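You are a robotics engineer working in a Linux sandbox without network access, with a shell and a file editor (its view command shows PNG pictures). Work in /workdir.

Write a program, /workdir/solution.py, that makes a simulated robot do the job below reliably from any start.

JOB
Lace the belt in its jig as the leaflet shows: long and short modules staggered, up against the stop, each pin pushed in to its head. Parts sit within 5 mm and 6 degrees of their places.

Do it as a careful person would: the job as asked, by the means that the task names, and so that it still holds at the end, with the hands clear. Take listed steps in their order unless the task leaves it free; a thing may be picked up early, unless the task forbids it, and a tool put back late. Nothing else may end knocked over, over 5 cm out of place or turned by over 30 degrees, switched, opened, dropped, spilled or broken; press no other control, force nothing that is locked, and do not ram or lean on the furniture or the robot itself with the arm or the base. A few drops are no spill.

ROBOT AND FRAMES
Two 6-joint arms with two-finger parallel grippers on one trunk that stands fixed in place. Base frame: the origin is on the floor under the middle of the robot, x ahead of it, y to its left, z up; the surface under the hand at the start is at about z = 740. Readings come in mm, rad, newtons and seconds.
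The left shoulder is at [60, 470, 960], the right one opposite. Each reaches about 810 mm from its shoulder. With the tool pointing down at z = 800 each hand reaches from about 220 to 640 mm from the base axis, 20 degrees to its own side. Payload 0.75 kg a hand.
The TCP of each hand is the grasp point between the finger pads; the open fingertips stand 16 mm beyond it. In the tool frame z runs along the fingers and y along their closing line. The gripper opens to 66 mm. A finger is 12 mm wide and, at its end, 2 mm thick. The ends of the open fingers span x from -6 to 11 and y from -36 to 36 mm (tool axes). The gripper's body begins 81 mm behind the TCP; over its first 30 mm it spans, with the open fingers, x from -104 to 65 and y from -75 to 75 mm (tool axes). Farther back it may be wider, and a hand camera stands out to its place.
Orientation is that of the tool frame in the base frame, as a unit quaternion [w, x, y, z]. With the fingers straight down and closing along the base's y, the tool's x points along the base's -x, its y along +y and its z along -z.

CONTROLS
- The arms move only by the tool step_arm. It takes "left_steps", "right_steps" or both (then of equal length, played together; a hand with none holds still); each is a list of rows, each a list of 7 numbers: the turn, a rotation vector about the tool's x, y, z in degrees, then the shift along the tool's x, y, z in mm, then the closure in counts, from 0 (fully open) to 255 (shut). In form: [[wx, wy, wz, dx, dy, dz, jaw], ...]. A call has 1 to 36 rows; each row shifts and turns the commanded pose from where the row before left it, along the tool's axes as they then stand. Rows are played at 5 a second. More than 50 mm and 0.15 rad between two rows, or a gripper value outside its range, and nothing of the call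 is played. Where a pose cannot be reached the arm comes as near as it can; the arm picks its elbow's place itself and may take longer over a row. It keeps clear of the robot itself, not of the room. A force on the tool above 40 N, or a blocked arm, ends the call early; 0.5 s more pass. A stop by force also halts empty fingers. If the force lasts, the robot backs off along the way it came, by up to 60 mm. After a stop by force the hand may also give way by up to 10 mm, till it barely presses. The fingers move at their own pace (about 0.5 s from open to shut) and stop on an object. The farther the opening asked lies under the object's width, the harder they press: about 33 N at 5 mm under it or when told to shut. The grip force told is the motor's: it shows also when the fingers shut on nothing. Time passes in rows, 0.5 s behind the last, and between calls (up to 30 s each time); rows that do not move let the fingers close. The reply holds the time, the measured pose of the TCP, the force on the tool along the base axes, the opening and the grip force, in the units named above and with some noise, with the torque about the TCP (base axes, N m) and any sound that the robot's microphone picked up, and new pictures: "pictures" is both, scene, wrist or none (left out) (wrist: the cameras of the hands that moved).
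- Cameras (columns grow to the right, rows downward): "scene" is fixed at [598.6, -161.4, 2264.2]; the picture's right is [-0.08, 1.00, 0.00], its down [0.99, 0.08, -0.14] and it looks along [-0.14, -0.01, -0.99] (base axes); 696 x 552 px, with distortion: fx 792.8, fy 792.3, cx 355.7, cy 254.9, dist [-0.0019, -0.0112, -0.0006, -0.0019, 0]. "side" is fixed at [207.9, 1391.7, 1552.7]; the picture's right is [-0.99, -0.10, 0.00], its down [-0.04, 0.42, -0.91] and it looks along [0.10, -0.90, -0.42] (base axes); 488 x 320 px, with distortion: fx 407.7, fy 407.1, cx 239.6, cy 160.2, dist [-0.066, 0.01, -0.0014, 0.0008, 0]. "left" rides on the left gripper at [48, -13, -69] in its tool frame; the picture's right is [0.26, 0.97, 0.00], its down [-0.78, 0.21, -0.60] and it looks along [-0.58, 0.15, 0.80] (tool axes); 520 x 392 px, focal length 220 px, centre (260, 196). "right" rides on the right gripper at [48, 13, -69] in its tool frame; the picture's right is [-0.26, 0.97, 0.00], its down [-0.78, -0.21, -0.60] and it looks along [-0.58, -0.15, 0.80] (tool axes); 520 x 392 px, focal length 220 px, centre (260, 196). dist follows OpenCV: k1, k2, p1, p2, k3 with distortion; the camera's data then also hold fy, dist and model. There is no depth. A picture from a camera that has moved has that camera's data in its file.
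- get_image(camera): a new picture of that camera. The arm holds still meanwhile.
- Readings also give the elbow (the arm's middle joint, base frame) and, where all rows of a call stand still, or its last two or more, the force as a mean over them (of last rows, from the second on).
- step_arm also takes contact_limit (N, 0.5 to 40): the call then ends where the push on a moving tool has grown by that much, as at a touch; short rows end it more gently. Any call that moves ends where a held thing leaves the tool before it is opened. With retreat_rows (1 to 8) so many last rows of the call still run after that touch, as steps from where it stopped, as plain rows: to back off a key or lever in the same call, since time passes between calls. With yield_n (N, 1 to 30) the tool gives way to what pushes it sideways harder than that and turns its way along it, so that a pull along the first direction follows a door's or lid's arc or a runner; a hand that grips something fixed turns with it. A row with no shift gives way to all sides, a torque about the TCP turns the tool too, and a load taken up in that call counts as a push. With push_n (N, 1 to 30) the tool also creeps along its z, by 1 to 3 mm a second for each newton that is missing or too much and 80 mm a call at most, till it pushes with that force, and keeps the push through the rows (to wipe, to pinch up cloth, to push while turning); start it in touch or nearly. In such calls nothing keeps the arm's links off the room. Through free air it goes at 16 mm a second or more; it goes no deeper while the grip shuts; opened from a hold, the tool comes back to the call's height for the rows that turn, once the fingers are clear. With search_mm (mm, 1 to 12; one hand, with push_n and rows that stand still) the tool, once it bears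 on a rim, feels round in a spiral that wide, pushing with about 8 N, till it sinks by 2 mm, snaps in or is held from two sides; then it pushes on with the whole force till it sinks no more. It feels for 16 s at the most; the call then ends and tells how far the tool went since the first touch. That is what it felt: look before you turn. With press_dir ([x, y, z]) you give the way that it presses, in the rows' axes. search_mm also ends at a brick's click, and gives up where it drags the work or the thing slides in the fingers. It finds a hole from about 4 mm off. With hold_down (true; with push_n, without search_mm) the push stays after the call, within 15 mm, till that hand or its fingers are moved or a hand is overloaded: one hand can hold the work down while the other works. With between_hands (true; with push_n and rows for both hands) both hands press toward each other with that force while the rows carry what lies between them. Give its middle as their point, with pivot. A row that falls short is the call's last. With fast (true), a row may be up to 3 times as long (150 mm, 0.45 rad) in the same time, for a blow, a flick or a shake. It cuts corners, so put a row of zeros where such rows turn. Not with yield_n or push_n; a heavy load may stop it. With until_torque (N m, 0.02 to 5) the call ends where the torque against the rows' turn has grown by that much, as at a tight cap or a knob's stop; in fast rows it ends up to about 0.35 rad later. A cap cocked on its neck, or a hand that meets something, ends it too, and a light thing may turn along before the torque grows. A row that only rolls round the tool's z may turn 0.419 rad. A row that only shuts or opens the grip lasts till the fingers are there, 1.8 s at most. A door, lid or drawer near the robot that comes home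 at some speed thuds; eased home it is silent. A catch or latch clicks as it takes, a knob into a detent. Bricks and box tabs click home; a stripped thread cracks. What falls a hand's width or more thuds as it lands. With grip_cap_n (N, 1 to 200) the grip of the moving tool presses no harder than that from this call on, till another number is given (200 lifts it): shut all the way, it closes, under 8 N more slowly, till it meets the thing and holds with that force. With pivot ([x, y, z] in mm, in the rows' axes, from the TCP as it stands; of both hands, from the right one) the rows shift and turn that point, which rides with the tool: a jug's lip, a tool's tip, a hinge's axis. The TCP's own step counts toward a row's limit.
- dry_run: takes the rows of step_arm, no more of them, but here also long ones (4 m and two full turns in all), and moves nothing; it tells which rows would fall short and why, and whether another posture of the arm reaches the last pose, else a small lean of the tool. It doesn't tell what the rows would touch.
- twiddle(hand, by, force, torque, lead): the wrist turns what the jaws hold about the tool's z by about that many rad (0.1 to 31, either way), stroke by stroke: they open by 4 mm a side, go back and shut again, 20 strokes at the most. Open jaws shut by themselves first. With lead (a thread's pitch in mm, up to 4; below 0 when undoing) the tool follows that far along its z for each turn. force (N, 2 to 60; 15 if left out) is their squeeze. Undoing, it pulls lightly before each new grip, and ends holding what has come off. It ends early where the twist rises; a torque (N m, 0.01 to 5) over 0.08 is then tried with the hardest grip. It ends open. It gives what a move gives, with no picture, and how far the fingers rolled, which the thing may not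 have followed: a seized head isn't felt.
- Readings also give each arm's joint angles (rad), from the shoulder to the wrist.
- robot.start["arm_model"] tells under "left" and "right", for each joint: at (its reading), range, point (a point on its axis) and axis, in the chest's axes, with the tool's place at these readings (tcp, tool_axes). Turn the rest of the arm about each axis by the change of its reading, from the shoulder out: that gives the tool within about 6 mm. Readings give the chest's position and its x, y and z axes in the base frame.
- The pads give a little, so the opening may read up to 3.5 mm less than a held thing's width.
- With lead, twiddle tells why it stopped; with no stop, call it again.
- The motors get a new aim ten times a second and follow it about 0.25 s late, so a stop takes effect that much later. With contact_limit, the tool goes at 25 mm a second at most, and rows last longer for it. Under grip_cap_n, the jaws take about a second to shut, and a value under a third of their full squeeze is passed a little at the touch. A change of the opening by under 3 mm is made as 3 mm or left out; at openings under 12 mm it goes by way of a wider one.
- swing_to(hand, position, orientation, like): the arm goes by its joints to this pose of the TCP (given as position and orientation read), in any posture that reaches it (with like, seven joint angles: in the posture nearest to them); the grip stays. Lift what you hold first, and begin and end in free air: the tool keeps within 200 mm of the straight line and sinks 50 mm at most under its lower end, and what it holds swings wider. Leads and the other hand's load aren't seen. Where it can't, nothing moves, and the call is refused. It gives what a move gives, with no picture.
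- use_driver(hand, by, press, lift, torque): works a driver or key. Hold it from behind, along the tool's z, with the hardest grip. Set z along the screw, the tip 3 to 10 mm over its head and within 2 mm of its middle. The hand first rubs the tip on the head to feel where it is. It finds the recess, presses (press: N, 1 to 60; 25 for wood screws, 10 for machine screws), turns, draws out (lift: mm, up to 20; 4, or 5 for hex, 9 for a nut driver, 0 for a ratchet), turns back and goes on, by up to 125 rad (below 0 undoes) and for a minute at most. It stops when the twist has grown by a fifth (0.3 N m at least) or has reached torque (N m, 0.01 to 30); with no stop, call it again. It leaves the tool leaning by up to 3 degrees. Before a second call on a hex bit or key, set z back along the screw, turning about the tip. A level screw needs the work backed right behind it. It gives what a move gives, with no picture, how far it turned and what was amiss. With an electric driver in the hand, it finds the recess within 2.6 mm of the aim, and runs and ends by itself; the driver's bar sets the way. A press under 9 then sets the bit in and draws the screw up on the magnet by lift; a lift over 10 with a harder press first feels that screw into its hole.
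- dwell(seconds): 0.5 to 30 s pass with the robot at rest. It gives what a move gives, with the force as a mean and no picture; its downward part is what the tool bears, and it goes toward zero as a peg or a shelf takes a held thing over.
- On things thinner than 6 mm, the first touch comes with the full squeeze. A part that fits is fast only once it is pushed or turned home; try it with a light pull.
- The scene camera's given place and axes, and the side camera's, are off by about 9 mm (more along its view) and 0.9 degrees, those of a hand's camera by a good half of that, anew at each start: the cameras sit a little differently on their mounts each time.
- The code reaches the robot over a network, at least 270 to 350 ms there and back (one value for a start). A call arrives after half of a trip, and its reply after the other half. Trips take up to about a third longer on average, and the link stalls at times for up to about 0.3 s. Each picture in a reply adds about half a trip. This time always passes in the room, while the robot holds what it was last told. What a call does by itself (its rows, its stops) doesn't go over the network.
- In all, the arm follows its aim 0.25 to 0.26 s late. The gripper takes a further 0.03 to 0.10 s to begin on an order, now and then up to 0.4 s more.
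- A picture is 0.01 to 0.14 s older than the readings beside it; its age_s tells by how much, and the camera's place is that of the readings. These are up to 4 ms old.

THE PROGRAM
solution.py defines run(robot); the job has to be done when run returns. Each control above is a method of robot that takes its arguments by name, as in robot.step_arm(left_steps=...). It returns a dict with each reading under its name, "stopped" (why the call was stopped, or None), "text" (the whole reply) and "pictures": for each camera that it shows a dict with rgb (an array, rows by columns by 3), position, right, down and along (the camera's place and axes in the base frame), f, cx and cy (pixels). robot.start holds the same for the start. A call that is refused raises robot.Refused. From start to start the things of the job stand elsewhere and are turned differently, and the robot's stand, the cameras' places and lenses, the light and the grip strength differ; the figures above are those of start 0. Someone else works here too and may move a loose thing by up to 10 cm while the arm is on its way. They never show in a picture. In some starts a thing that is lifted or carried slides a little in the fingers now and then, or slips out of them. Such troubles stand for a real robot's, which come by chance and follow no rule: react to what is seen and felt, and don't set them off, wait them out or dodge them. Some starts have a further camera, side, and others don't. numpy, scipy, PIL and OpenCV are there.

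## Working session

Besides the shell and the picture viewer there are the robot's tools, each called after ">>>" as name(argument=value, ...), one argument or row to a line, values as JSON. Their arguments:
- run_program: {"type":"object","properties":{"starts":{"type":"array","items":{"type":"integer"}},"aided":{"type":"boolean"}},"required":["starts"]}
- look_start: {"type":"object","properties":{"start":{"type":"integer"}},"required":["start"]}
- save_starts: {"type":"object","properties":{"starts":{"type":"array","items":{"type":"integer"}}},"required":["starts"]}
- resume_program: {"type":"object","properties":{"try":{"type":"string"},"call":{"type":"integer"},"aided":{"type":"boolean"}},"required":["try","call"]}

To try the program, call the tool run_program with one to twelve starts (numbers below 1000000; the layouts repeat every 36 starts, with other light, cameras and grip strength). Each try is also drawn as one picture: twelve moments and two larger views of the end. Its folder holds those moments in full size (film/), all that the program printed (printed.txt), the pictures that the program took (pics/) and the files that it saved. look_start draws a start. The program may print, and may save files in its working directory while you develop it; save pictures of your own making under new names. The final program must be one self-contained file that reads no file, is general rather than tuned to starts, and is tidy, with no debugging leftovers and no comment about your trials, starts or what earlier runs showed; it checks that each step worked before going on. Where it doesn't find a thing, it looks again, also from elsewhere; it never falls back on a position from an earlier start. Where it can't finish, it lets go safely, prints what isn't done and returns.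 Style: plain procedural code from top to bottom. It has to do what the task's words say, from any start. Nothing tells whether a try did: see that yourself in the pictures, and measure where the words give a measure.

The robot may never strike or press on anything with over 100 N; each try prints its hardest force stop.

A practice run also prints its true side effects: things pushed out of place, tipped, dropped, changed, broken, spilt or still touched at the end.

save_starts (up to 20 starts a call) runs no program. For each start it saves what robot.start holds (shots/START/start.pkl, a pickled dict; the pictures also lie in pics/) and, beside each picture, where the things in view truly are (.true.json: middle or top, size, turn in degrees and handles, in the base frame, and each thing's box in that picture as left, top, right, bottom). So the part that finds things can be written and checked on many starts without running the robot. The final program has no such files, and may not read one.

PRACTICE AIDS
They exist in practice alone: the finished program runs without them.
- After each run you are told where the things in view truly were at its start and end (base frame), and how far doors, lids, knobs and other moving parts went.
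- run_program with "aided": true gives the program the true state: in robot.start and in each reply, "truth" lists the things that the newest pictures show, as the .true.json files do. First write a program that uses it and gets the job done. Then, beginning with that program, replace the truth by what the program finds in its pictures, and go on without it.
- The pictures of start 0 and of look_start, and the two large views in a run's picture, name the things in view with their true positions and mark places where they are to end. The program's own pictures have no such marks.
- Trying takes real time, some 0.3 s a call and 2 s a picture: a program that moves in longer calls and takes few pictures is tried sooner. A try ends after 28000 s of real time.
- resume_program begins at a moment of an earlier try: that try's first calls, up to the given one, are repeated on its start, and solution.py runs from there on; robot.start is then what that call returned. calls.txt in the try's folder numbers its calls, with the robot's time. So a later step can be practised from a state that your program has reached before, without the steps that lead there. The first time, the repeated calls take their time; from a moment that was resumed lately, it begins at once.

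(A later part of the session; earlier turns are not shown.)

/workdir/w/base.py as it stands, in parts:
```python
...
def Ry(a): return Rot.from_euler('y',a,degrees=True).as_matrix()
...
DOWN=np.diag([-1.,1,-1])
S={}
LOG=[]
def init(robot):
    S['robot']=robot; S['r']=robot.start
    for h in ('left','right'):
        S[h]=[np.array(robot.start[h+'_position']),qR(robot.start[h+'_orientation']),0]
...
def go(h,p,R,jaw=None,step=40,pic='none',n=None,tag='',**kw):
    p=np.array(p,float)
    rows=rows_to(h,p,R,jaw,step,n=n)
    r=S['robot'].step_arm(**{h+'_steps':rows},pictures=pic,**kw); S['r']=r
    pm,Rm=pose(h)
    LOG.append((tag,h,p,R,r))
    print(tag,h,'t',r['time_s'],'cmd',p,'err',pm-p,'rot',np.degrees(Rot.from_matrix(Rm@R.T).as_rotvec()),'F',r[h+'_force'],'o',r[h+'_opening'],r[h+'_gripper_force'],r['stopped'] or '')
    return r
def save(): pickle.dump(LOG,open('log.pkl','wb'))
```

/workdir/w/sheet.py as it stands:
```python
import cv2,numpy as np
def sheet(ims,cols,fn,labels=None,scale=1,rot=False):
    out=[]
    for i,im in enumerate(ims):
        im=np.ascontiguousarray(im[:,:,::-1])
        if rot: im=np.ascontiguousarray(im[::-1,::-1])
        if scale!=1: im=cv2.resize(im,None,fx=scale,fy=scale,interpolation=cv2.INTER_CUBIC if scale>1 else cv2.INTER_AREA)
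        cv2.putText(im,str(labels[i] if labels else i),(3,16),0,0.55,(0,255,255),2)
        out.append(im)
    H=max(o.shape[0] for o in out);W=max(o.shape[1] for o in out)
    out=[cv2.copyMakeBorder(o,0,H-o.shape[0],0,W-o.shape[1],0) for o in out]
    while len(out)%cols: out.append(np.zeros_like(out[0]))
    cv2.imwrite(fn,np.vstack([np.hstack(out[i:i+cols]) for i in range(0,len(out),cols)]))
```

View /workdir/w/a.png

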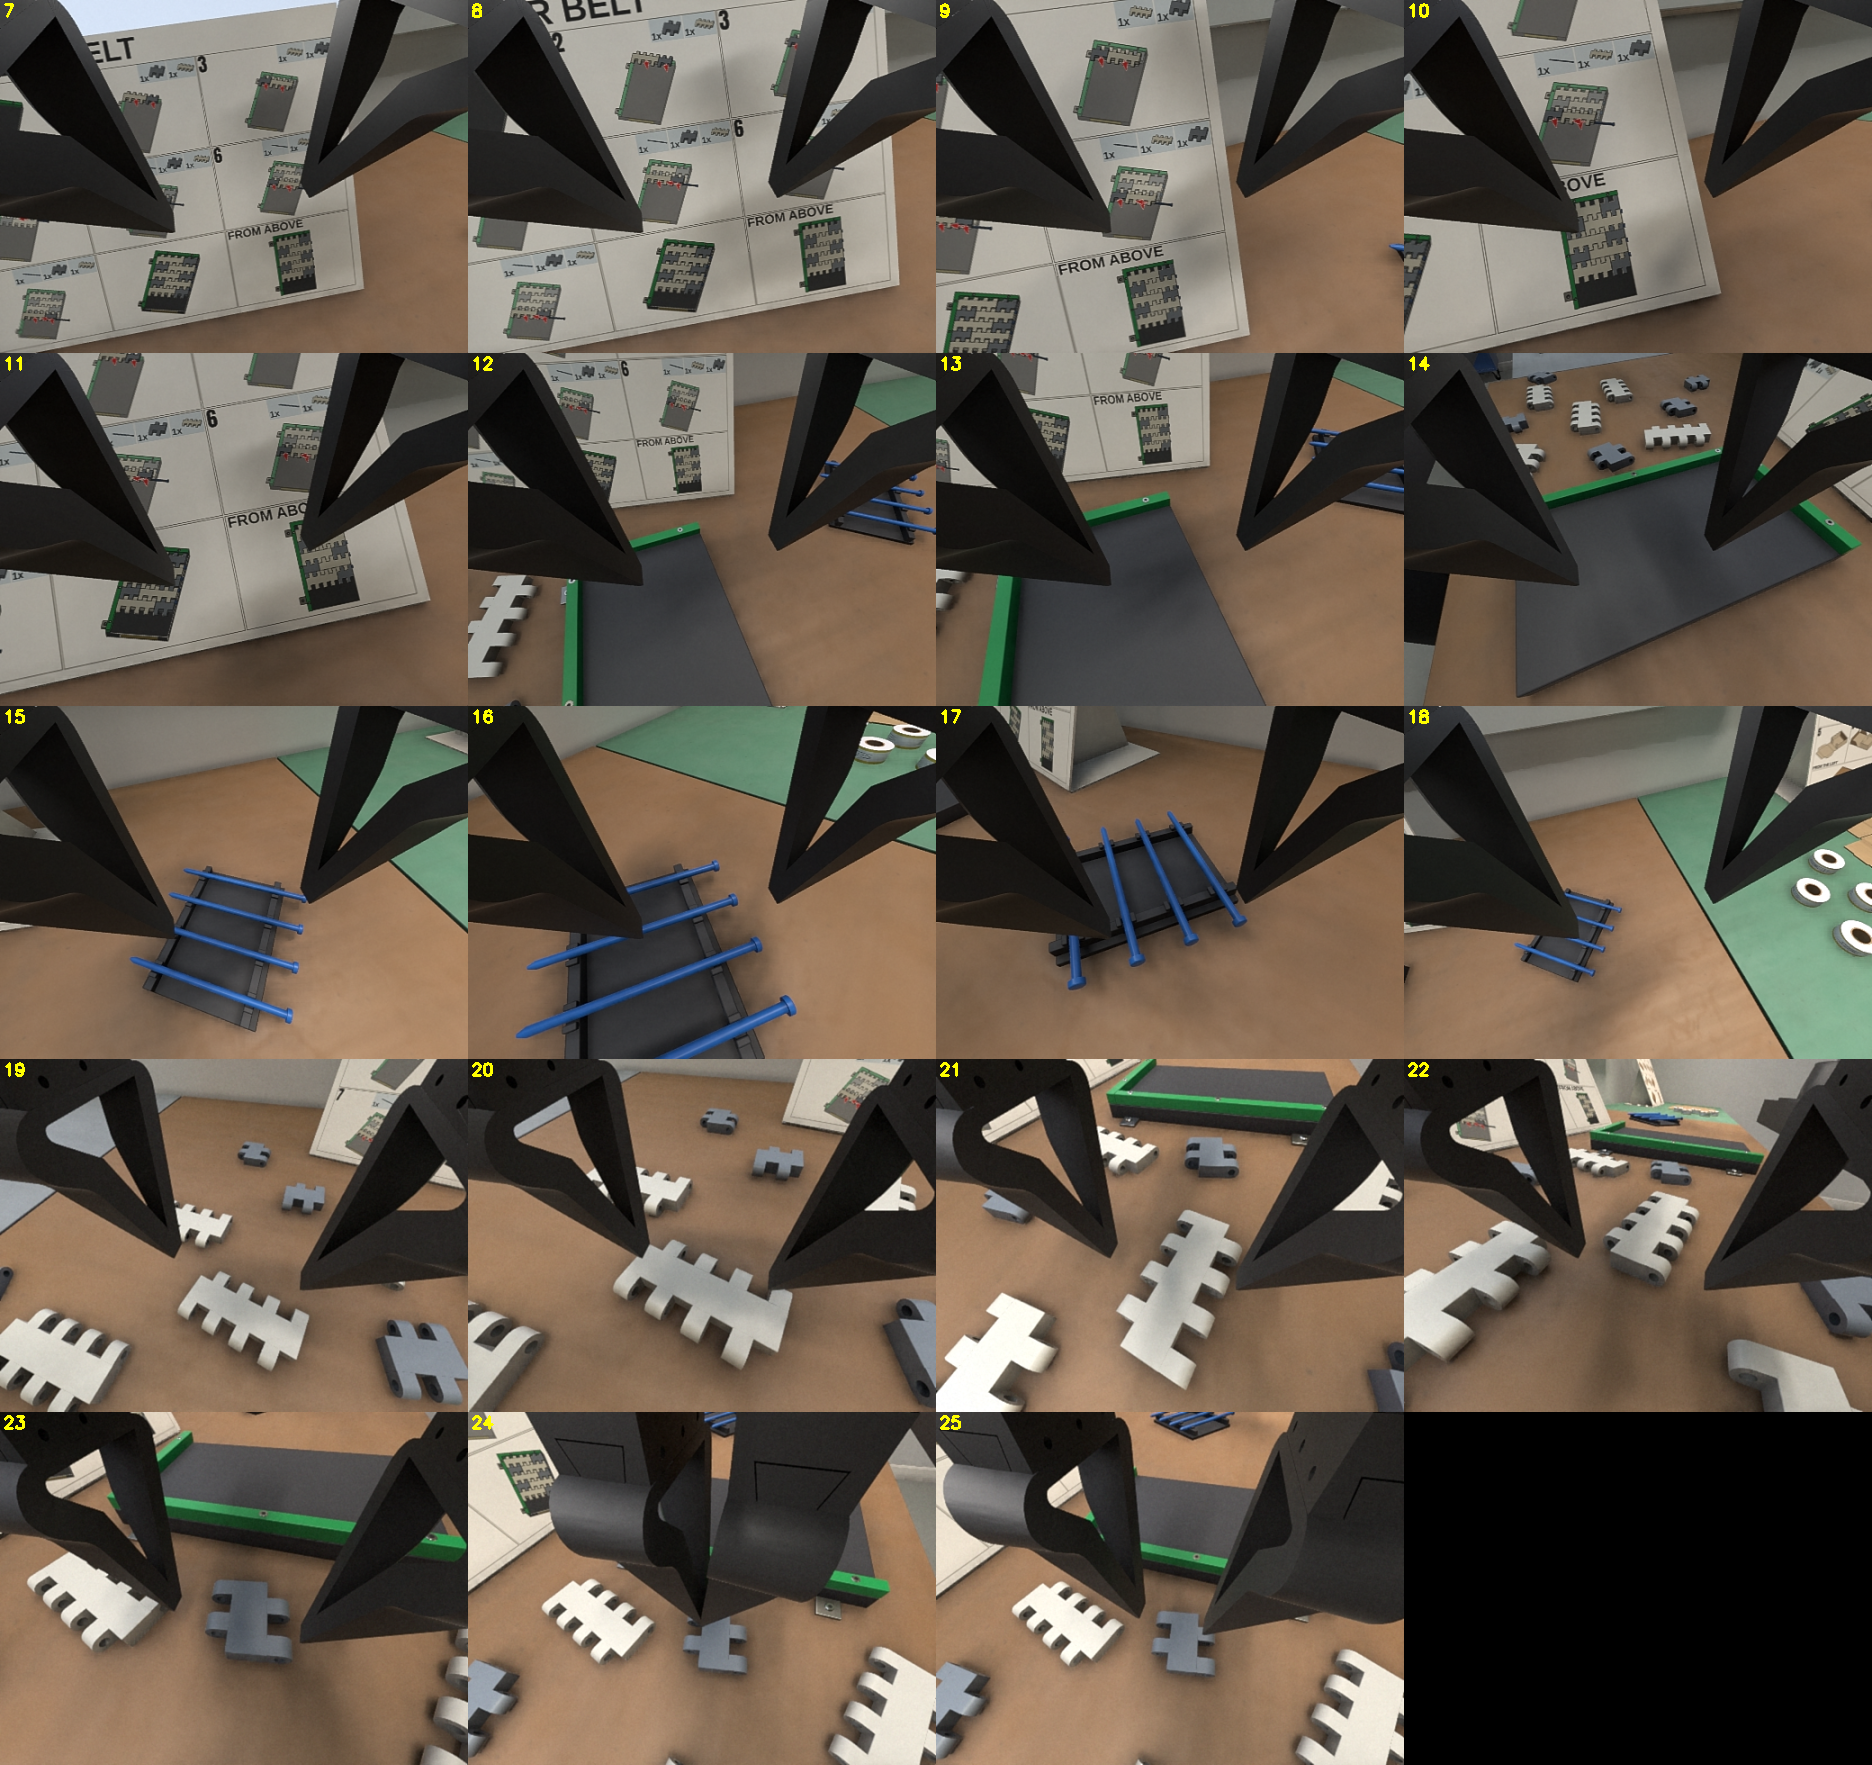

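```bash
cd /workdir; python3 -c "
import sys; sys.path.insert(0,'w')
from sheet import *
import pickle
L=pickle.load(open('runs/004_start9/log.pkl','rb'))
g=lambda i: L[i][4]['pictures'][L[i][1]]['rgb'][::-1,::-1]
sheet([g(9)[275:392,180:300],g(10)[205:345,160:290],g(10)[60:190,130:280],g(8)[15:145,150:290],g(9)[0:130,140:280],g(11)[200:330,100:230]],3,'w/a.png',scale=4.4)
sheet([g(21)[140:380,150:390],g(23)[120:360,150:390],g(22)[100:340,150:390],g(17)[100:340,120:360]],2,'w/b.png',scale=3.5)
"
```

```text
(no output)
```

View /workdir/w/a.png

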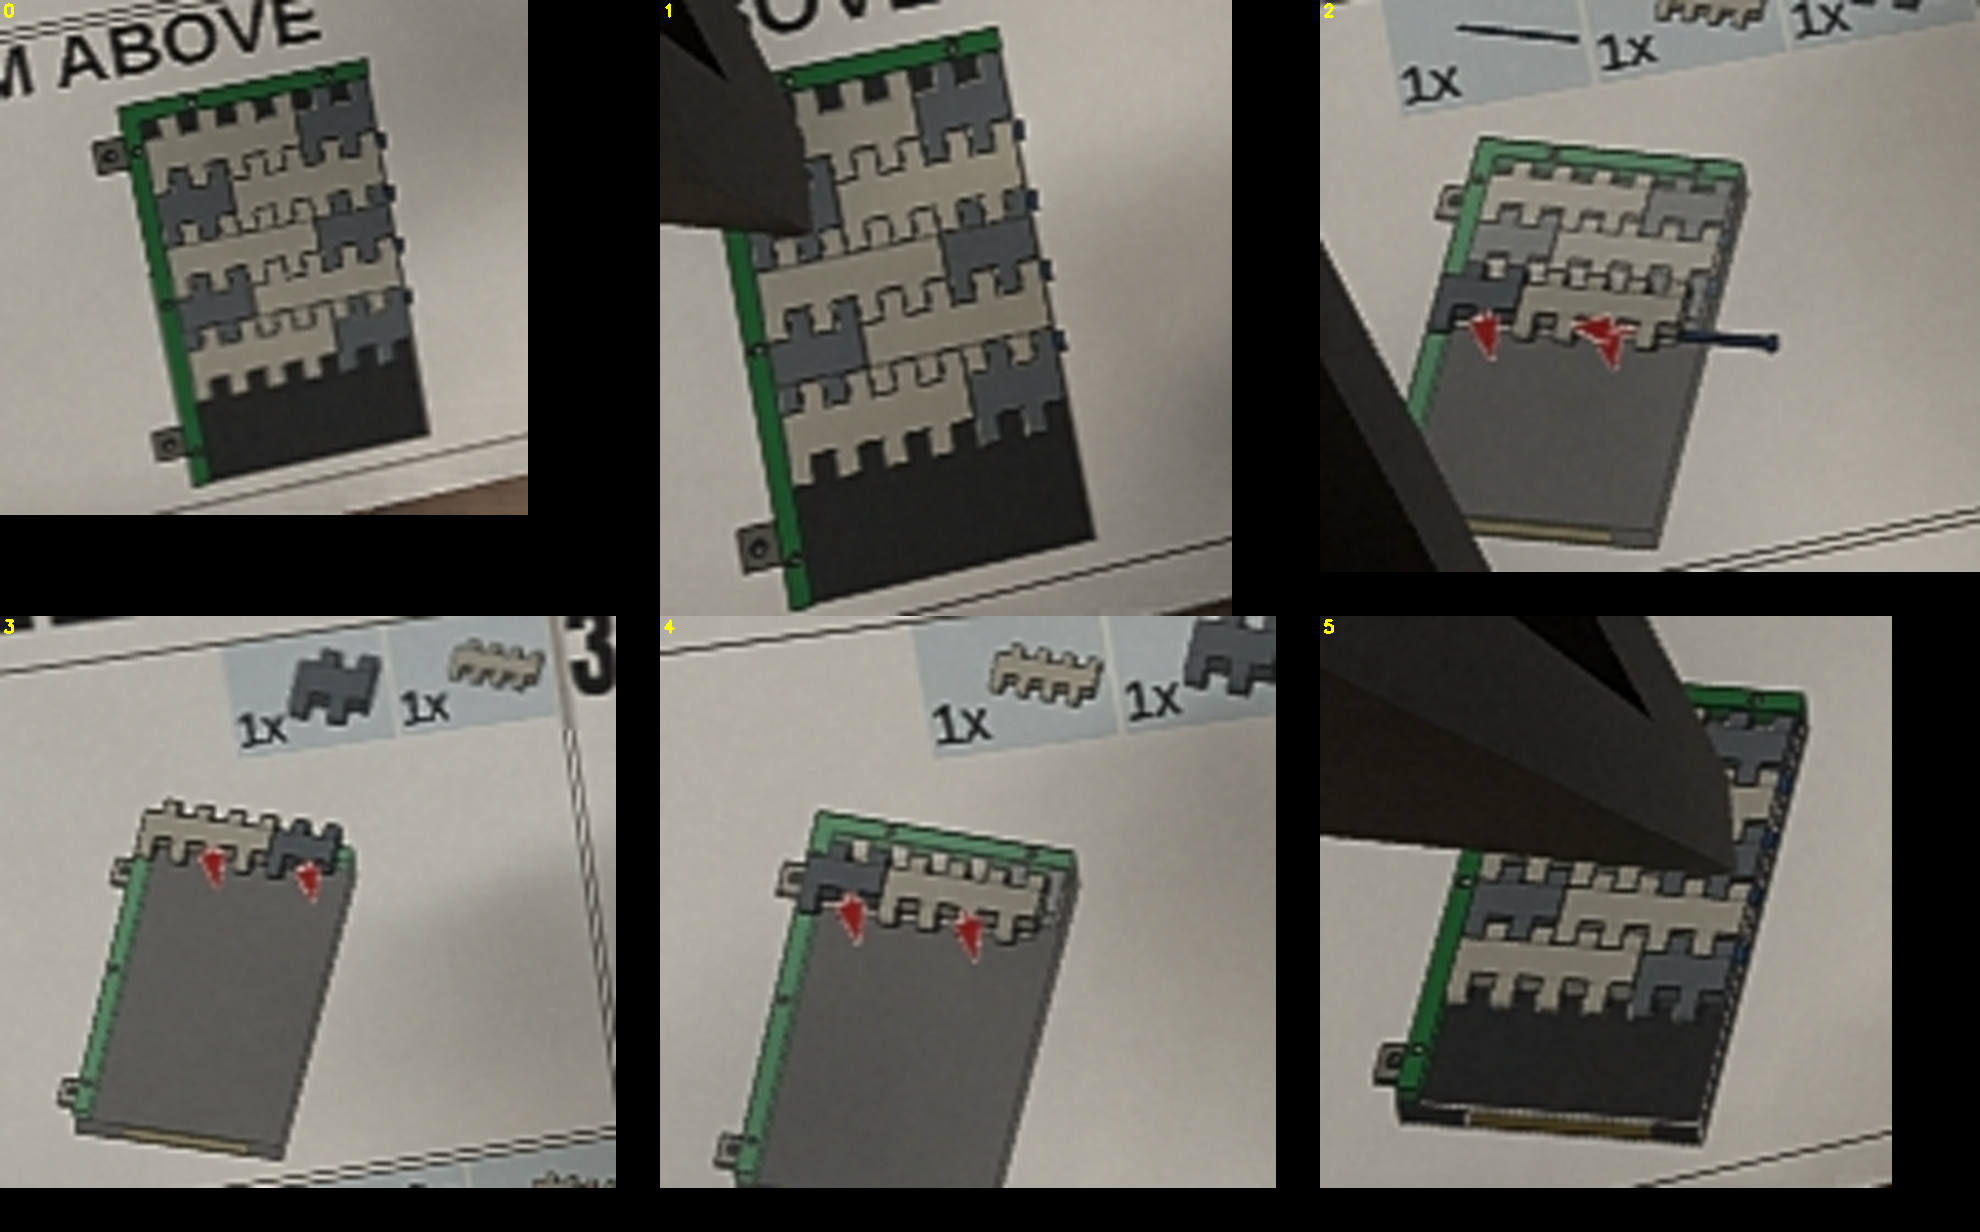

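View /workdir/w/b.png

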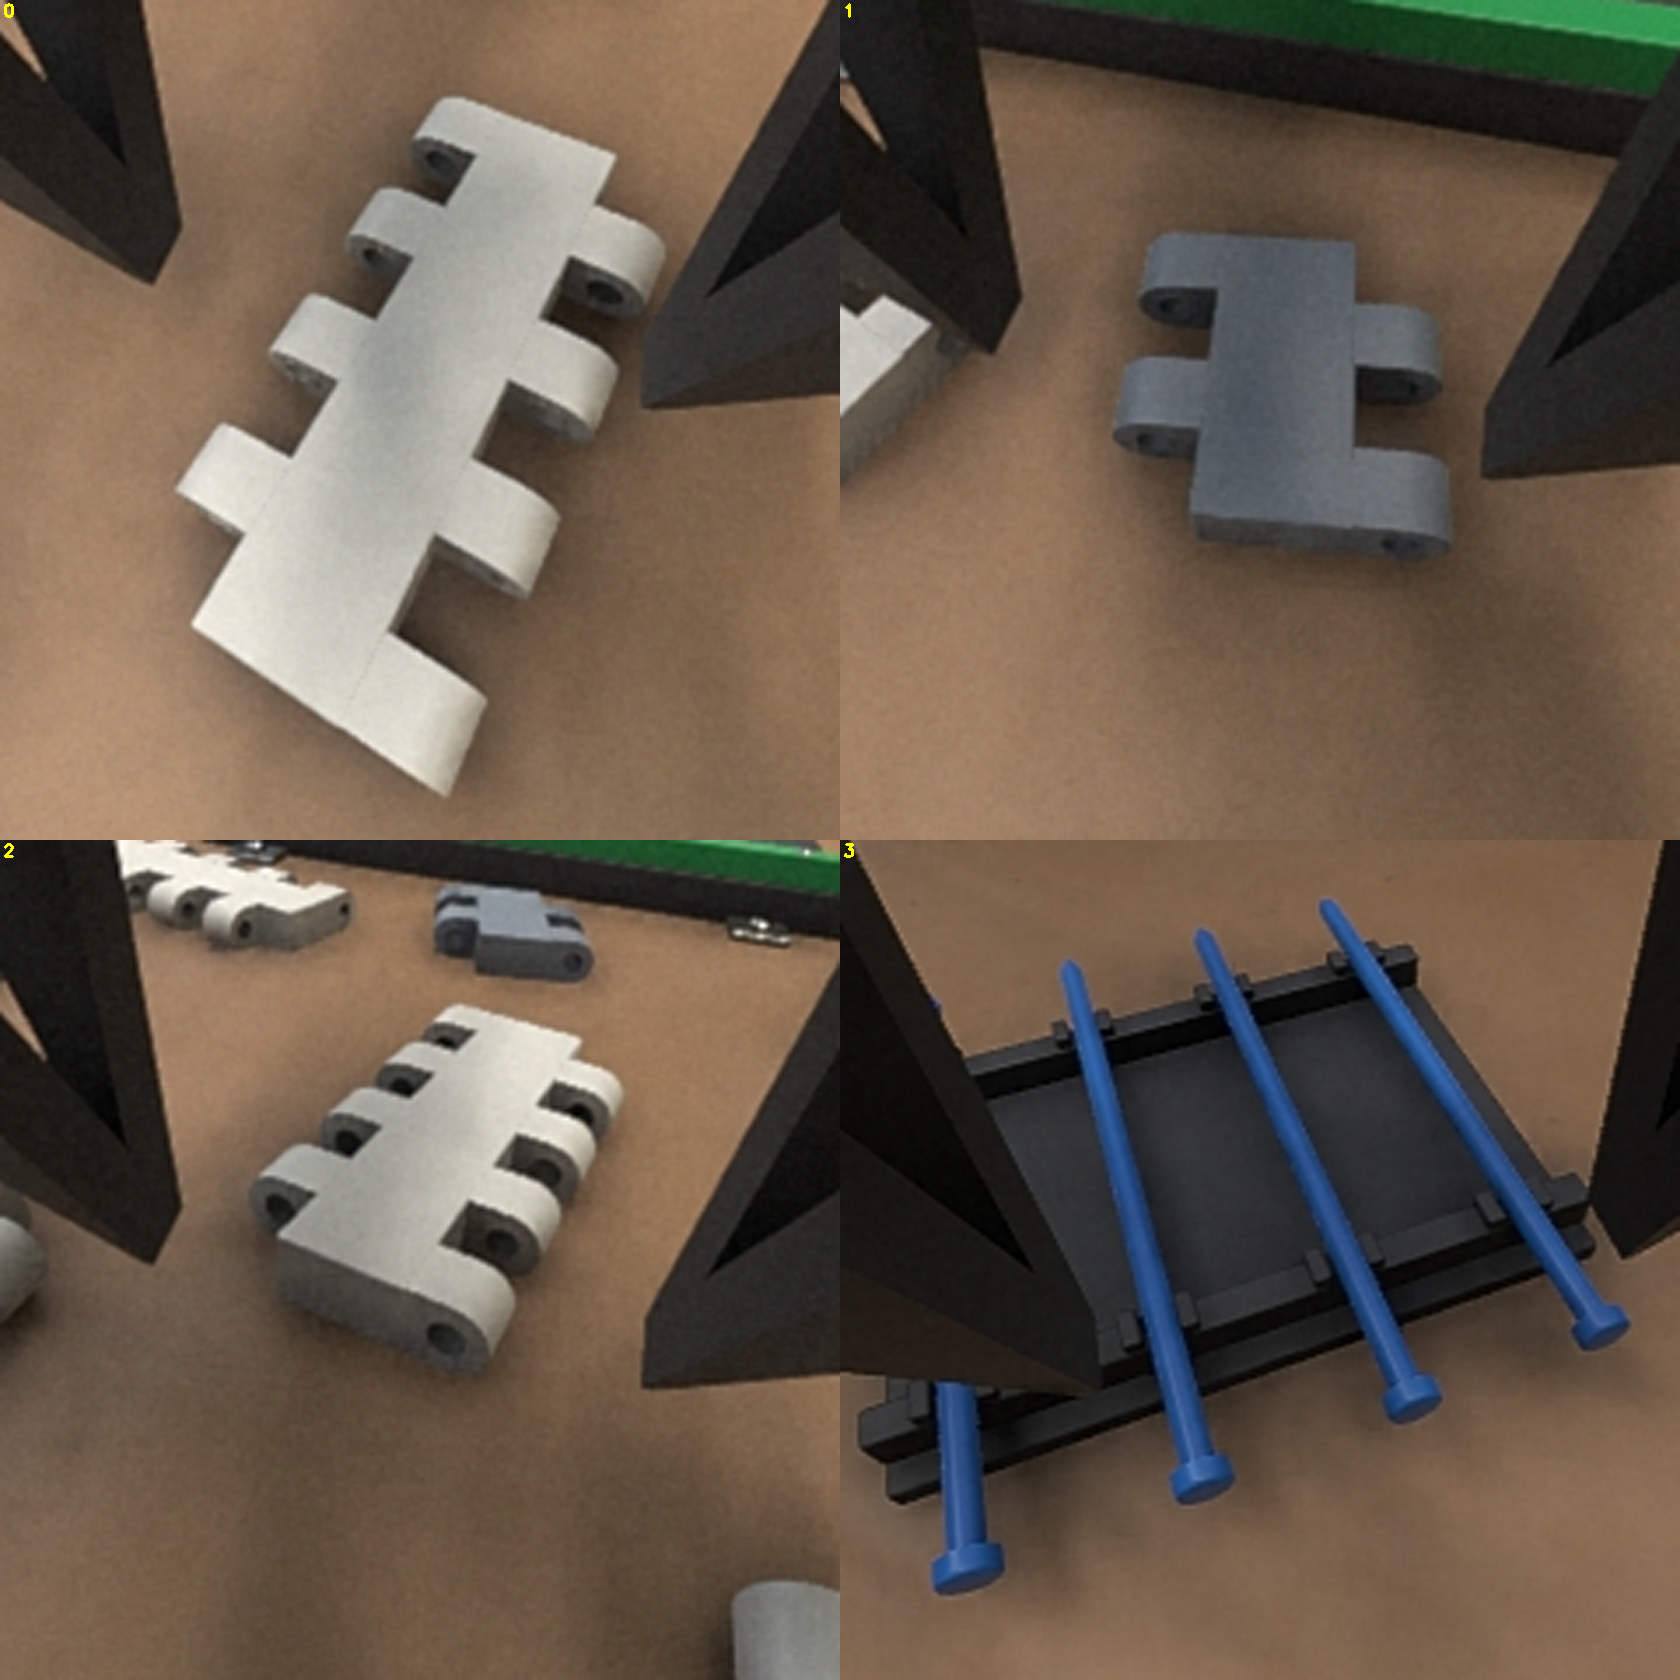

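```bash
cd /workdir; cat > w/kin.py <<'EOF'
import numpy as np
from scipy.spatial.transform import Rotation as Rot
np.set_printoptions(precision=2, suppress=True, linewidth=190)
def qR(q): return Rot.from_quat([q[1],q[2],q[3],q[0]]).as_matrix()
def rv(v): return Rot.from_rotvec(v).as_matrix()
J6=[0,1,3,4,5,6]
def fk(m,q,jac=False):
    R=np.eye(3);t=np.zeros(3);ax=[];pt=[]
    for i,j in enumerate(J6):
        a=np.array(m['axis'][j]);a/=np.linalg.norm(a);p=np.array(m['point'][j])
        ax.append(R@a);pt.append(R@p+t)
        Rj=rv(a*(q[i]-m['at'][j])); t=t+R@(p-Rj@p); R=R@Rj
    p=R@np.array(m['tcp'])+t; Rt=R@Rot.from_matrix(np.array(m['tool_axes']).T).as_matrix()
    if jac: return p+[0,0,960],Rt,np.array([[*np.cross(a,p-o),*a] for a,o in zip(ax,pt)]).T
    return p+[0,0,960],Rt
def ik(m,p,R,q):
    q=np.array(q,float)
    for _ in range(30):
        p0,R0,J=fk(m,q,True)
        e=np.r_[p-p0,Rot.from_matrix(R@R0.T).as_rotvec()]
        q+=np.linalg.solve(J,e)
        if np.abs(e).max()<1e-6: break
    return q
EOF
python3 -c "
import sys; sys.path.insert(0,'w')
from kin import *
import pickle,json
st=pickle.load(open('shots/9/start.pkl','rb'))
L=pickle.load(open('runs/004_start9/log.pkl','rb'))
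print(L[8][4]['text'][-420:])
for i,(tag,h,p,R,r) in enumerate(L):
    m=st['arm_model'][h]; q=np.array(r[h+'_joint angles'])[J6]
    pf,Rf=fk(m,q)
    qm=ik(m,np.array(r[h+'_position']),qR(r[h+'_orientation']),q)
    s=''
    if i<8 or i>18: s=(ik(m,p,R,q)-q)*1000
    print(i,pf-r[h+'_position'],np.degrees(Rot.from_matrix(Rf@qR(r[h+'_orientation']).T).as_rotvec()),q*1000,s)
m=st['arm_model']['right']
P=np.array(m['point']);print([np.linalg.norm(P[i+1]-P[i]) for i in range(6)],np.linalg.norm(P[6]-m['tcp']))
out=[]
for s in range(36):
    allt={}
    for c in ['scene','left','right','side']:
        for x in json.load(open(f'shots/{s}/pics/000_{c}.true.json'))['things']: allt[(x['name'],tuple(x['centre']))]=x
    m=np.array([x['centre'] for x in allt.values() if 'module' in x['name']])
    dr=np.hypot(m[:,0]-60,m[:,1]+470);dl=np.hypot(m[:,0]-60,m[:,1]-470)
    pp=np.array([x['centre'] for x in allt.values() if 'hinge' in x['name']]);dp=np.hypot(pp[:,0]-60,pp[:,1]+470)
    out.append((s,int(np.minimum(dr,dl).max()),int(dr.max()),int((dr<680).sum()),int(dp.min()),int(dp.max())))
print(out)
"
```

```text
0
right_gripper_force: 0.1
right_joint angles: [0.569, 1.112, 0.0, 0.244, -0.201, 1.511, 0.555]
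right_elbow: [309.0, -311.0, 1039.9]
right hand out of reach, approached as far as the arm can: row 2 (row 2: the arm is stretched; short by 12.0 mm and 0.0 rad)
right joints allow a turn about the tool's z of: [2.443, -3.491]
chest position: [0.1, 0.2, 959.8]
chest axes: [[1.0, 0.0, 0.0], [0.0, 1.0, 0.0], [0.0, 0.0, 1.0]]
0 [-0.09 -0.05 -0.5 ] [ 0.02  0.   -0.2 ] [ 469.   91. 1669.  -12. 1393.  468.] [-5.65 -4.93 -3.23 12.3  -2.56 -5.45]
1 [ 0.01 -0.39 -0.38] [ 0.03  0.07 -0.13] [ 469.   93. 1665.  -14. 1395.  469.] [-5.65 -6.93  0.77 14.3  -4.56 -6.45]
2 [ 0.36 -0.26  0.1 ] [ 0.09 -0.03 -0.13] [ 469.   93. 1663.  -14. 1395.  469.] [-5.65 -6.93  2.77 14.3  -4.56 -6.45]
3 [-0.16 -0.39 -0.43] [ 0.    0.12 -0.15] [ 469.   93. 1648.  -14. 1422.  469.] [ -5.65 -12.33  -9.09  14.29   0.69  -6.44]
4 [-0.15 -0.41 -0.02] [ 0.05  0.04 -0.13] [ 469.   93. 1660.  -14. 1395.  469.] [-5.65 -6.93  5.77 14.3  -4.56 -6.45]
5 [ 0.19 -0.12 -0.48] [ 0.06  0.03 -0.01] [ 461.  115. 1641.  -14. 1396.  461.] [ -9.14   0.15 -13.12  14.29   3.24  -9.93]
6 [-0.15  0.06 -0.03] [-0.05  0.14 -0.01] [ 464.  110. 1658.  -14. 1393.  466.] [ -0.65 -23.93   7.77  14.3   -2.56  -3.45]
7 [-0.46  1.15  0.84] [0.04 0.03 0.16] [ 524.  733.  874. -195. 1257.  555.] [ -4.33  -7.3   -5.12  15.16 -10.35  -4.5 ]
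8 [ 0.31  0.02 -0.35] [ 0.01  0.   -0.02] [ 569. 1112.  244. -201. 1511.  555.] 
9 [0.06 0.03 0.43] [0.03 0.05 0.05] [ 358.  693. 1063. -157. 1096.  412.] 
10 [ 0.13 -0.11 -0.15] [0.06 0.01 0.  ] [ 389.  628. 1475. -354.  616.  637.] 
11 [-0.39  0.26 -0.62] [-0.08  0.17 -0.03] [ 571.  754. 1222. -408.  777.  799.] 
12 [-0.21  0.52 -0.11] [ 0.03 -0.02  0.1 ] [ 597.  396. 1529.  -19. 1239.  607.] 
13 [-0.31  0.4  -0.16] [-0.04  0.02  0.04] [ 599.  475. 1614.  -19. 1058.  607.] 
14 [0.   0.26 0.09] [0.01 0.09 0.09] [ 693.  344. 1869.  -19.  953. -852.] 
15 [ 0.42 -0.42  0.42] [-0.11 -0.06  0.05] [-154.  347. 1712.  -10. 1087. -159.] 
16 [ 0.38 -0.02  0.37] [-0.03 -0.15  0.04] [-216.  471. 1721.   -5.  944.  422.] 
17 [ 0.36 -0.08  0.24] [ 0.04 -0.03 -0.1 ] [ -286.   494.  1696.    -5.   956. -1204.] 
18 [-0.31 -0.25  0.23] [ 0.02 -0.03 -0.03] [-473.   23. 1696.   -2. 1440. -485.] 
19 [-0.19  0.21 -0.13] [-0.04  0.02  0.03] [ 819.  555. 1482.   -3. 1112.  820.] [ 6.3   1.72 -6.91  3.74 -1.79  4.18]
20 [ 0.13 -0.76  0.47] [-0.08 -0.13  0.05] [ 820.  660. 1497.   -7.  977.  824.] [  5.3    0.26  18.64   7.82 -10.88   0.06]
21 [-0.08  0.13 -0.11] [-0.04  0.01 -0.04] [ 820.  663. 1508.  -12.  969. -737.] [ 5.59 -2.97  8.09 11.42 -3.08 -8.66]
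22 [ 0.17 -0.21  0.34] [ 0.02 -0.07 -0.09] [  606.   506.  1909.   501.   595. -1374.] [ -5.59 -17.75  17.95  29.58  -4.78 -21.48]
23 [ 0.05 -0.03 -0.36] [ 0.13 -0.02 -0.09] [ 963. 1072.  719.   -9. 1360. -611.] [  2.86 -12.62  11.25   8.58  -7.52   5.34]
24 [ 0.21 -0.05  0.16] [-0.03 -0.07  0.15] [ 962. 1035.  628.  -10. 1508. -609.] [  3.86 -36.45  19.74   9.58 -12.18   3.27]
25 [ 0.38 -0.26  0.13] [-0.06 -0.04  0.07] [ 962. 1035.  621.  -10. 1511. -609.] [  3.86 -36.45  26.74   9.58 -15.18   3.27]
[np.float64(48.1), np.float64(0.0), np.float64(305.8682886472542), np.float64(199.98554947795606), np.float64(99.97294634049757), np.float64(104.74163451082862)] 95.03788718190235
[(0, 692, 812, 6, 300, 402), (1, 657, 907, 5, 231, 326), (2, 676, 886, 6, 293, 366), (3, 693, 881, 5, 333, 447), (4, 654, 830, 5, 322, 430), (5, 682, 795, 6, 305, 412), (6, 634, 767, 9, 411, 493), (7, 665, 866, 5, 249, 362), (8, 703, 722, 9, 326, 425), (9, 654, 879, 5, 409, 508), (10, 693, 903, 4, 239, 353), (11, 686, 890, 4, 274, 365), (12, 645, 750, 8, 327, 417), (13, 685, 851, 5, 339, 413), (14, 716, 792, 6, 300, 414), (15, 685, 865, 4, 288, 402), (16, 689, 777, 7, 386, 498), (17, 655, 837, 8, 401, 480), (18, 695, 877, 3, 217, 328), (19, 695, 852, 5, 315, 423), (20, 659, 724, 8, 266, 379), (21, 678, 790, 8, 327, 431), (22, 668, 917, 5, 486, 582), (23, 667, 778, 8, 256, 363), (24, 661, 854, 6, 251, 343), (25, 678, 868, 6, 308, 418), (26, 695, 747, 7, 398, 481), (27, 664, 806, 6, 408, 521), (28, 648, 890, 5, 231, 328), (29, 697, 710, 8, 393, 459), (30, 652, 756, 9, 272, 351), (31, 671, 909, 4, 217, 326), (32, 636, 815, 7, 315, 428), (33, 699, 851, 3, 379, 452), (34, 648, 852, 5, 449, 534), (35, 670, 763, 8, 271, 384)]
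```

```bash
cd /workdir; cat > w/vis.py <<'EOF'
import numpy as np, cv2
from scipy.spatial.transform import Rotation as Rot
from scipy.ndimage import map_coordinates
from scipy.optimize import least_squares
from kin import *
def T(R=np.eye(3),p=(0,0,0)):
    M=np.eye(4);M[:3,:3]=R;M[:3,3]=p;return M
def Tv(v): return T(rv(v[3:6]),v[:3])
def vT(M): return np.r_[M[:3,3],Rot.from_matrix(M[:3,:3]).as_rotvec()]
def Rz(a): return rv([0,0,np.radians(a)])
inv=np.linalg.inv
def camT(pic): return T(Rot.from_matrix(np.array([pic['right'],pic['down'],pic['along']]).T).as_matrix(),pic['position'])
def app(M,P): return P@M[:3,:3].T+M[:3,3]
def proj(pic,P): return P[...,:2]/np.maximum(P[...,2:],1)*pic['f']+[pic['cx']-.5,pic['cy']-.5]
def seg(a,b,n,step=2.,m=1.):
    a=np.array(a,float);b=np.array(b,float);L=np.linalg.norm(b-a)
    k=max(2,int(round(L/step)));s=np.linspace(m/L,1-m/L,k)[:,None]
    return np.hstack([a+s*(b-a),np.tile((b-a)/L,(k,1)),np.tile(n,(k,1))])
G0=dict(b=11.,kw=11.5,h=19.,r=7.,e=0.5)
def module_edges(n,c,g=G0,cnt=None):
    b,kw,h,r,e=g['b'],g['kw'],g['h'],g['r'],g['e'];E=[];L=n*6.25-e
    def sg(a,b_,nn,k):
        a=np.array(a,float);b_=np.array(b_,float);l=np.linalg.norm(b_-a);s=np.linspace(1.2/l,1-1.2/l,k)[:,None]
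        return np.hstack([a+s*(b_-a),np.tile((b_-a)/l,(k,1)),np.tile(nn,(k,1))])
    for k in range(n):
        s=1 if k%2 else -1; x=(k+.5)*12.5-n*6.25
        for d in(-1,1): E.append(sg([x+d*kw/2,s*b,14],[x+d*kw/2,s*(h+2),14],[d,0,0],5))
        E.append(sg([max(-L,x-12.5+kw/2),-s*b,14],[min(L,x+12.5-kw/2),-s*b,14],[0,-s,0],5))
        v=np.array([s*c[1]-h,c[2]-7]);a=np.arctan2(v[1],v[0])-np.arccos(r/np.linalg.norm(v))
        if a>-0.2:
            y,z=s*(h+r*np.cos(a)),7+r*np.sin(a)
            E.append(sg([x-kw/2,y,z],[x+kw/2,y,z],[0,s*np.cos(a),np.sin(a)],5))
    for d in(-1,1): E.append(sg([d*L,-b,14],[d*L,b,14],[d,0,0],10))
    return np.vstack(E)
def normals(pic,M,E):
    u=proj(pic,app(M,E[:,:3]));t=proj(pic,app(M,E[:,:3]+.1*E[:,3:6]))-u;o=proj(pic,app(M,E[:,:3]+.1*E[:,6:9]))-u
    n=np.c_[-t[:,1],t[:,0]];n/=np.linalg.norm(n,axis=1)[:,None]+1e-12
    return u,n*np.sign((n*o).sum(1))[:,None]
def search(ch,u,n,rad,thr=4):
    s=np.arange(-rad-1,rad+1.01,.5);P=u[:,None]+s[None,:,None]*n[:,None]
    v=map_coordinates(ch,[P[...,1],P[...,0]],order=1,mode='nearest')
    g=(v[:,:-2]-v[:,2:]);s=s[1:-1]
    w=g*np.exp(-.5*(s/(rad+.5))**2);w[:,0]=w[:,-1]=-1e9
    w[:,1:-1][(g[:,1:-1]<g[:,:-2])|(g[:,1:-1]<g[:,2:])]=-1e9
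    k=np.clip(w.argmax(1),1,len(s)-2);i=np.arange(len(u))
    a,b,c=g[i,k-1],g[i,k],g[i,k+1]
    d=s[k]+.25*np.clip((a-c)/np.minimum(a-2*b+c,-1e-6),-1,1)
    H,W=ch.shape
    ok=(w[i,k]>thr)&(u[:,0]>2)&(u[:,0]<W-3)&(u[:,1]>2)&(u[:,1]<H-3)
    return d,ok,b
def blue(pic):
    im=cv2.GaussianBlur(pic['rgb'].astype(np.float32),(0,0),.7);return im[...,2]-.4*im[...,0]
def fit(pic,ch,M,efn,rads=(12,8,5,3,2,2),sig=(30,30,30,.1,.1,.1),thr=3):
    M0=M.copy();x=np.zeros(6);sig=np.array(sig,float)
    for rad in rads:
        M=M0@Tv(x);E=efn(inv(M)[:3,3]);u,n=normals(pic,M,E);d,ok,_=search(ch,u,n,rad,thr)
        q=(u+d[:,None]*n)[ok];n=n[ok];P=E[ok,:3]
        f=lambda x:np.r_[((proj(pic,app(M0@Tv(x),P))-q)*n).sum(1),x/sig]
        r=least_squares(f,x,loss='cauchy',f_scale=max(.4,rad/5),max_nfev=8,x_scale=sig);x=r.x
    res=r.fun[:-6]
    return M0@Tv(x),(np.abs(res)<.7).sum()/len(E),np.median(np.abs(res)) if len(res) else 9
def draw(pic,items,sc=3):
    im=cv2.resize(pic['rgb'],None,fx=sc,fy=sc,interpolation=cv2.INTER_CUBIC)
    for M,E in items:
        for u in proj(pic,app(M,E[:,:3])):
            if np.abs(u).max()<5000: cv2.circle(im,(int((u[0]+.5)*sc*16-8),int((u[1]+.5)*sc*16-8)),20,(255,0,0),-1,cv2.LINE_AA,4)
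    return im
def multi(pic,ch,M,efn,span=12,st=6):
    best=None
    for dx in np.arange(-span,span+1,st):
        for dy in np.arange(-span,span+1,st):
            r=fit(pic,ch,M@T(p=(dx,dy,0)),efn,rads=(8,6,4,3,2))
            if best is None or r[1]>best[1]: best=r
    return best
EOF
cat > w/t1.py <<'EOF'
import sys; sys.path.insert(0,'w')
from vis import *; from sheet import sheet
import pickle
L=pickle.load(open('runs/004_start9/log.pkl','rb'))
out=[];obs=[]
for i,c,yaw,n in [(21,(384,119),-102,8),(23,(392,-17),-79,4),(20,(384,119),-102,8),(19,(384,119),-102,8),(25,(502,-7),-18,8),(22,(384,119),-102,8)]:
    pic=L[i][4]['pictures']['left'];W=T(Rz(yaw),(*c,740));M=inv(camT(pic))@W
    efn=lambda c:module_edges(n,c)
    M2,s,med=multi(pic,blue(pic),M,efn)
    C=W@inv(M2);print(i,s,med,C[:3,3]-pic['position'],np.degrees(Rot.from_matrix(C[:3,:3]@camT(pic)[:3,:3].T).as_rotvec()))
    u=proj(pic,M2[:3,3]).astype(int)*3
    im=draw(pic,[(M2,efn(inv(M2)[:3,3]))]);out.append(im[max(0,u[1]-300):u[1]+300,max(0,u[0]-300):u[0]+300]);obs.append((pic,M2,n))
sheet(out,3,'w/a.png')
keys=['b','kw','h','e'];g=dict(G0)
for it in range(3):
    D=[]
    for pic,M,n in obs:
        c=inv(M)[:3,3];E=module_edges(n,c,g);u,nn=normals(pic,M,E);d,ok,_=search(blue(pic),u,nn,2,3);D.append((u+d[:,None]*nn,nn,ok,c))
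    def f(x):
        gg=dict(g,**dict(zip(keys,x)));r=[]
        for k,((pic,M,n),(q,nn,ok,c)) in enumerate(zip(obs,D)):
            E=module_edges(n,c,gg)
            r.append((((proj(pic,app(M@Tv(x[5+6*k:11+6*k]),E[:,:3]))-q)*nn).sum(1)+x[4])[ok])
        return np.concatenate(r+[[x[4]*30]])
    r=least_squares(f,np.r_[[g[k] for k in keys],0,np.zeros(6*len(obs))],loss='cauchy',f_scale=.3)
    g.update(zip(keys,r.x));obs=[(p,M@Tv(r.x[5+6*k:11+6*k]),n) for k,(p,M,n) in enumerate(obs)]
    print(r.x[:5],np.median(np.abs(r.fun)))
EOF
time python3 w/t1.py
```

```text
21 0.8722222222222222 0.2004777827627303 [-2.16  0.59  5.27] [ 1.34 -1.54  1.81]
23 0.91 0.20653986173560862 [-4.05 -0.62  3.12] [ 0.87 -2.51  2.71]
20 0.8277777777777777 0.18906021925009342 [-4.03 -2.46  3.82] [ 0.88 -0.98  1.86]
19 0.8888888888888888 0.2282501345726196 [-2.71 -2.78  3.46] [ 1.   -0.86  2.1 ]
25 0.8833333333333333 0.2528151964189652 [-3.82 -4.27  2.36] [ 2.01 -2.72  3.09]
22 0.8611111111111112 0.2808258040304161 [-2.28  2.58  3.95] [1.89 0.13 1.29]
[11.31 11.38 18.81  0.44  0.28] 0.10369067458891773
[11.3  11.36 18.79  0.46  0.3 ] 0.11391939952863564
[11.3  11.36 18.79  0.46  0.29] 0.11650394071631025
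real	0m10.561s
user	0m13.915s
sys	0m0.225s
```

View /workdir/w/a.png

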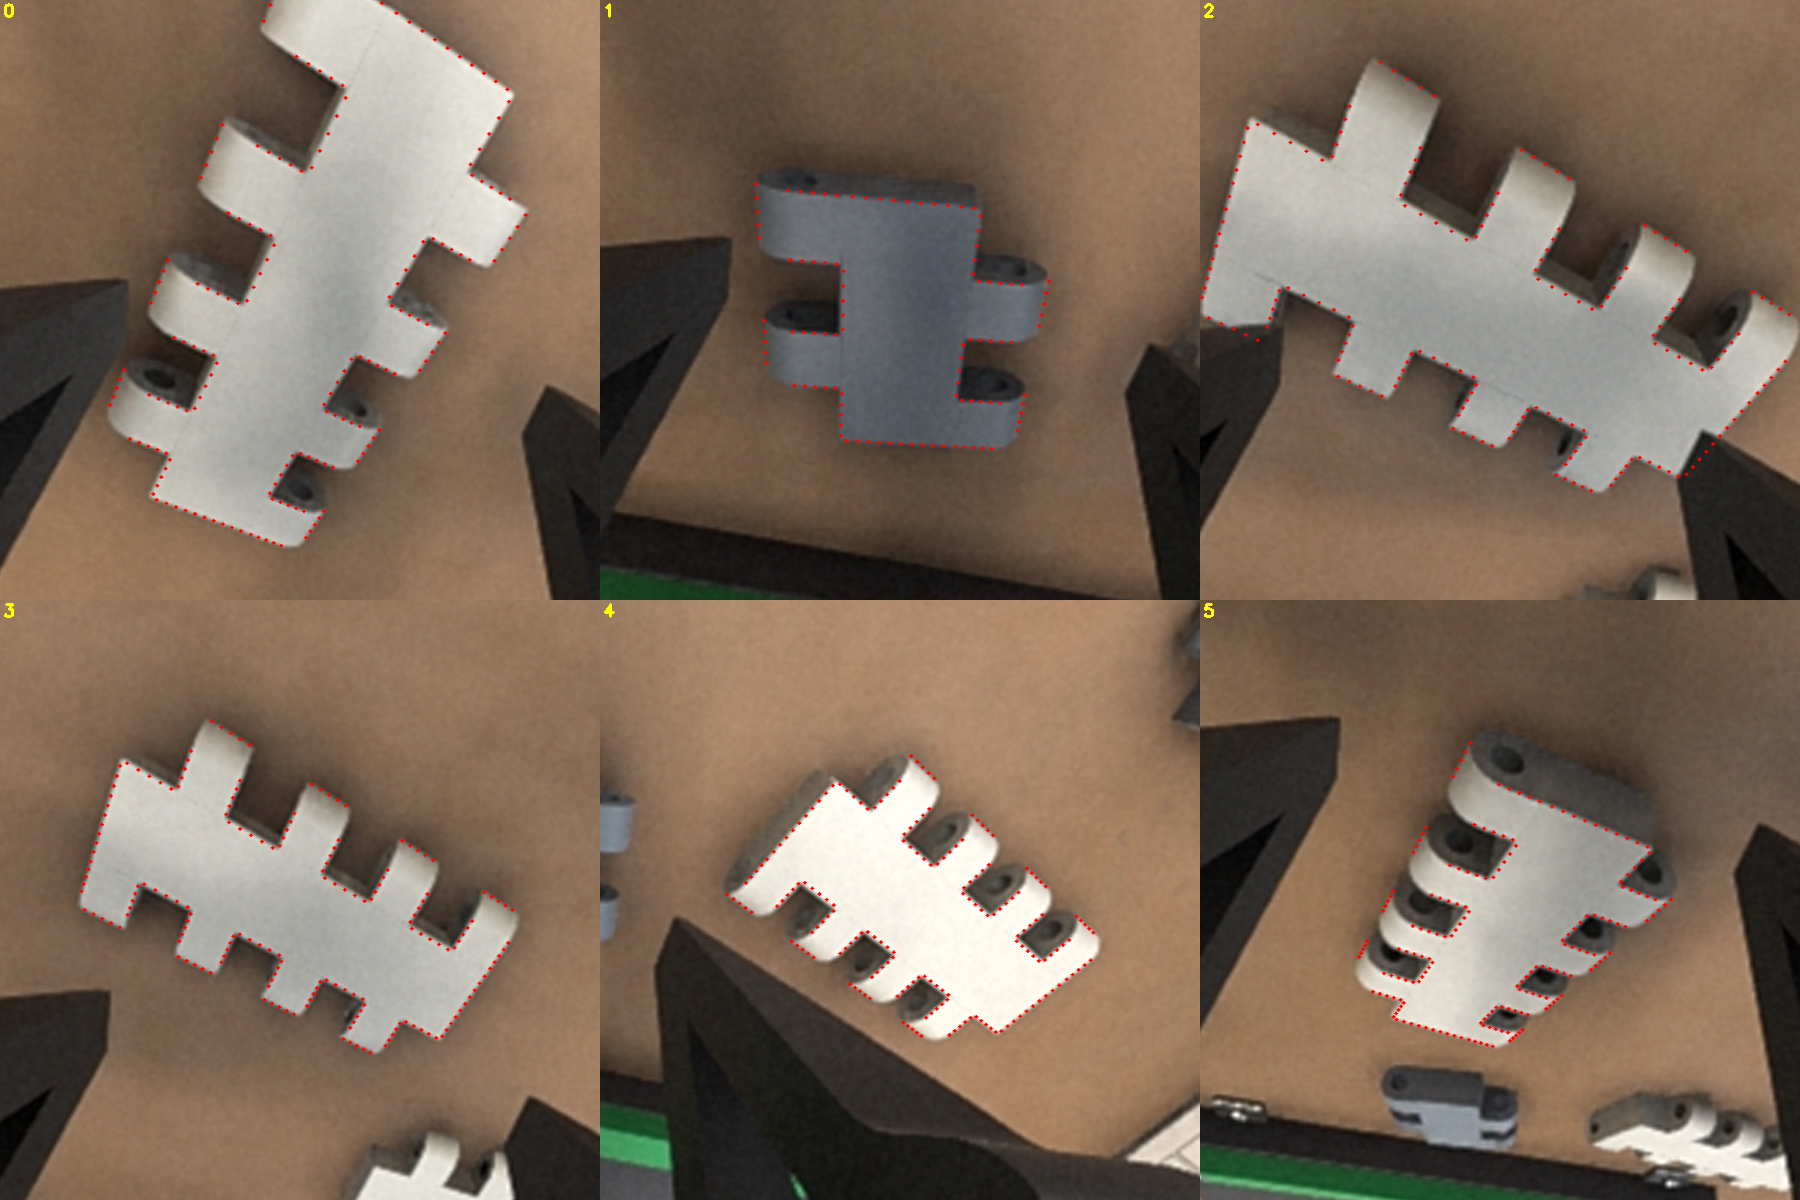

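```bash
cd /workdir; (cat w/base.py; sed -n '5,$p' w/kin.py) > solution.py; cat >> solution.py <<'EOF'
def run(robot):
    init(robot)
    h='right'; m=robot.start['arm_model'][h]
    q=np.array(m['at'])[J6]
    def view(p,R,jaw=0,tag='v',pic='wrist'):
        q0=np.array(S['r'][h+'_joint angles'])[J6]
        go(h,p,R,jaw=jaw,pic=pic,tag=tag)
    for p,R in [([430,-330,830],DOWN),([500,-200,830],Rz(20)@Ry(-15)@DOWN)]:
        go(h,p,R); q=ik(m,np.array(p,float),R,np.array(S['r'][h+'_joint angles'])[J6])
        for d in list(range(0,44,4))+list(range(44,-44,-4))+list(range(-44,1,4))+[0,0,0,30,30,0,0,-30,-30,0,0]:
            pp,RR=fk(m,q+d*1e-3*np.array([1,1,-1,1,1,1])); go(h,pp,RR,tag='f')
    for j in (0,64,128,190,215,255): view([420,-480,830],DOWN,j,'g')
    for p,R in [([380,-300,900],DOWN),([380,-300,830],DOWN),([440,-290,810],DOWN),([300,-280,830],DOWN),([380,-300,900],Rz(90)@DOWN),([380,-260,830],Rz(90)@DOWN),
        ([400,-200,850],Rz(90)@DOWN),([400,-120,830],Rz(90)@DOWN),([350,-60,830],Rz(45)@DOWN),([300,-60,830],DOWN),([400,-40,830],Rz(-45)@DOWN),([400,-60,830],Rz(-90)@DOWN),
        ([400,-220,850],Rz(-90)@DOWN),([400,-400,830],Rz(-90)@Ry(35)@DOWN),([450,-400,800],Rz(-90)@Ry(35)@DOWN),([350,-400,800],Rz(-90)@Ry(35)@DOWN),
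        ([355,-670,850],Rz(-97)@Ry(35)@DOWN),([374,-670,800],Rz(-97)@Ry(35)@DOWN),([336,-700,800],Rz(-97)@Ry(35)@DOWN),([355,-650,850],Rz(-97)@DOWN),([355,-650,830],Rz(-7)@DOWN),([355,-650,830],Rz(83)@DOWN),([300,-600,1000],DOWN)]:
        view(p,R)
    r=robot.get_image(camera='scene'); LOG.append(('s',h,None,None,r)); print(r['text'])
    r=robot.swing_to(hand=h,position=[300,-600,990],orientation=[0,0,1,0]); print(r['text'])
    r=robot.dry_run(right_steps=[[0,0,0,-900,0,0,0]]); print(r['text'])
    r=robot.step_arm(right_steps=[[0,0,0,0,0,0,0]],pictures='none'); print(r['text'])
    save()
EOF
```

```text
(no output)
```

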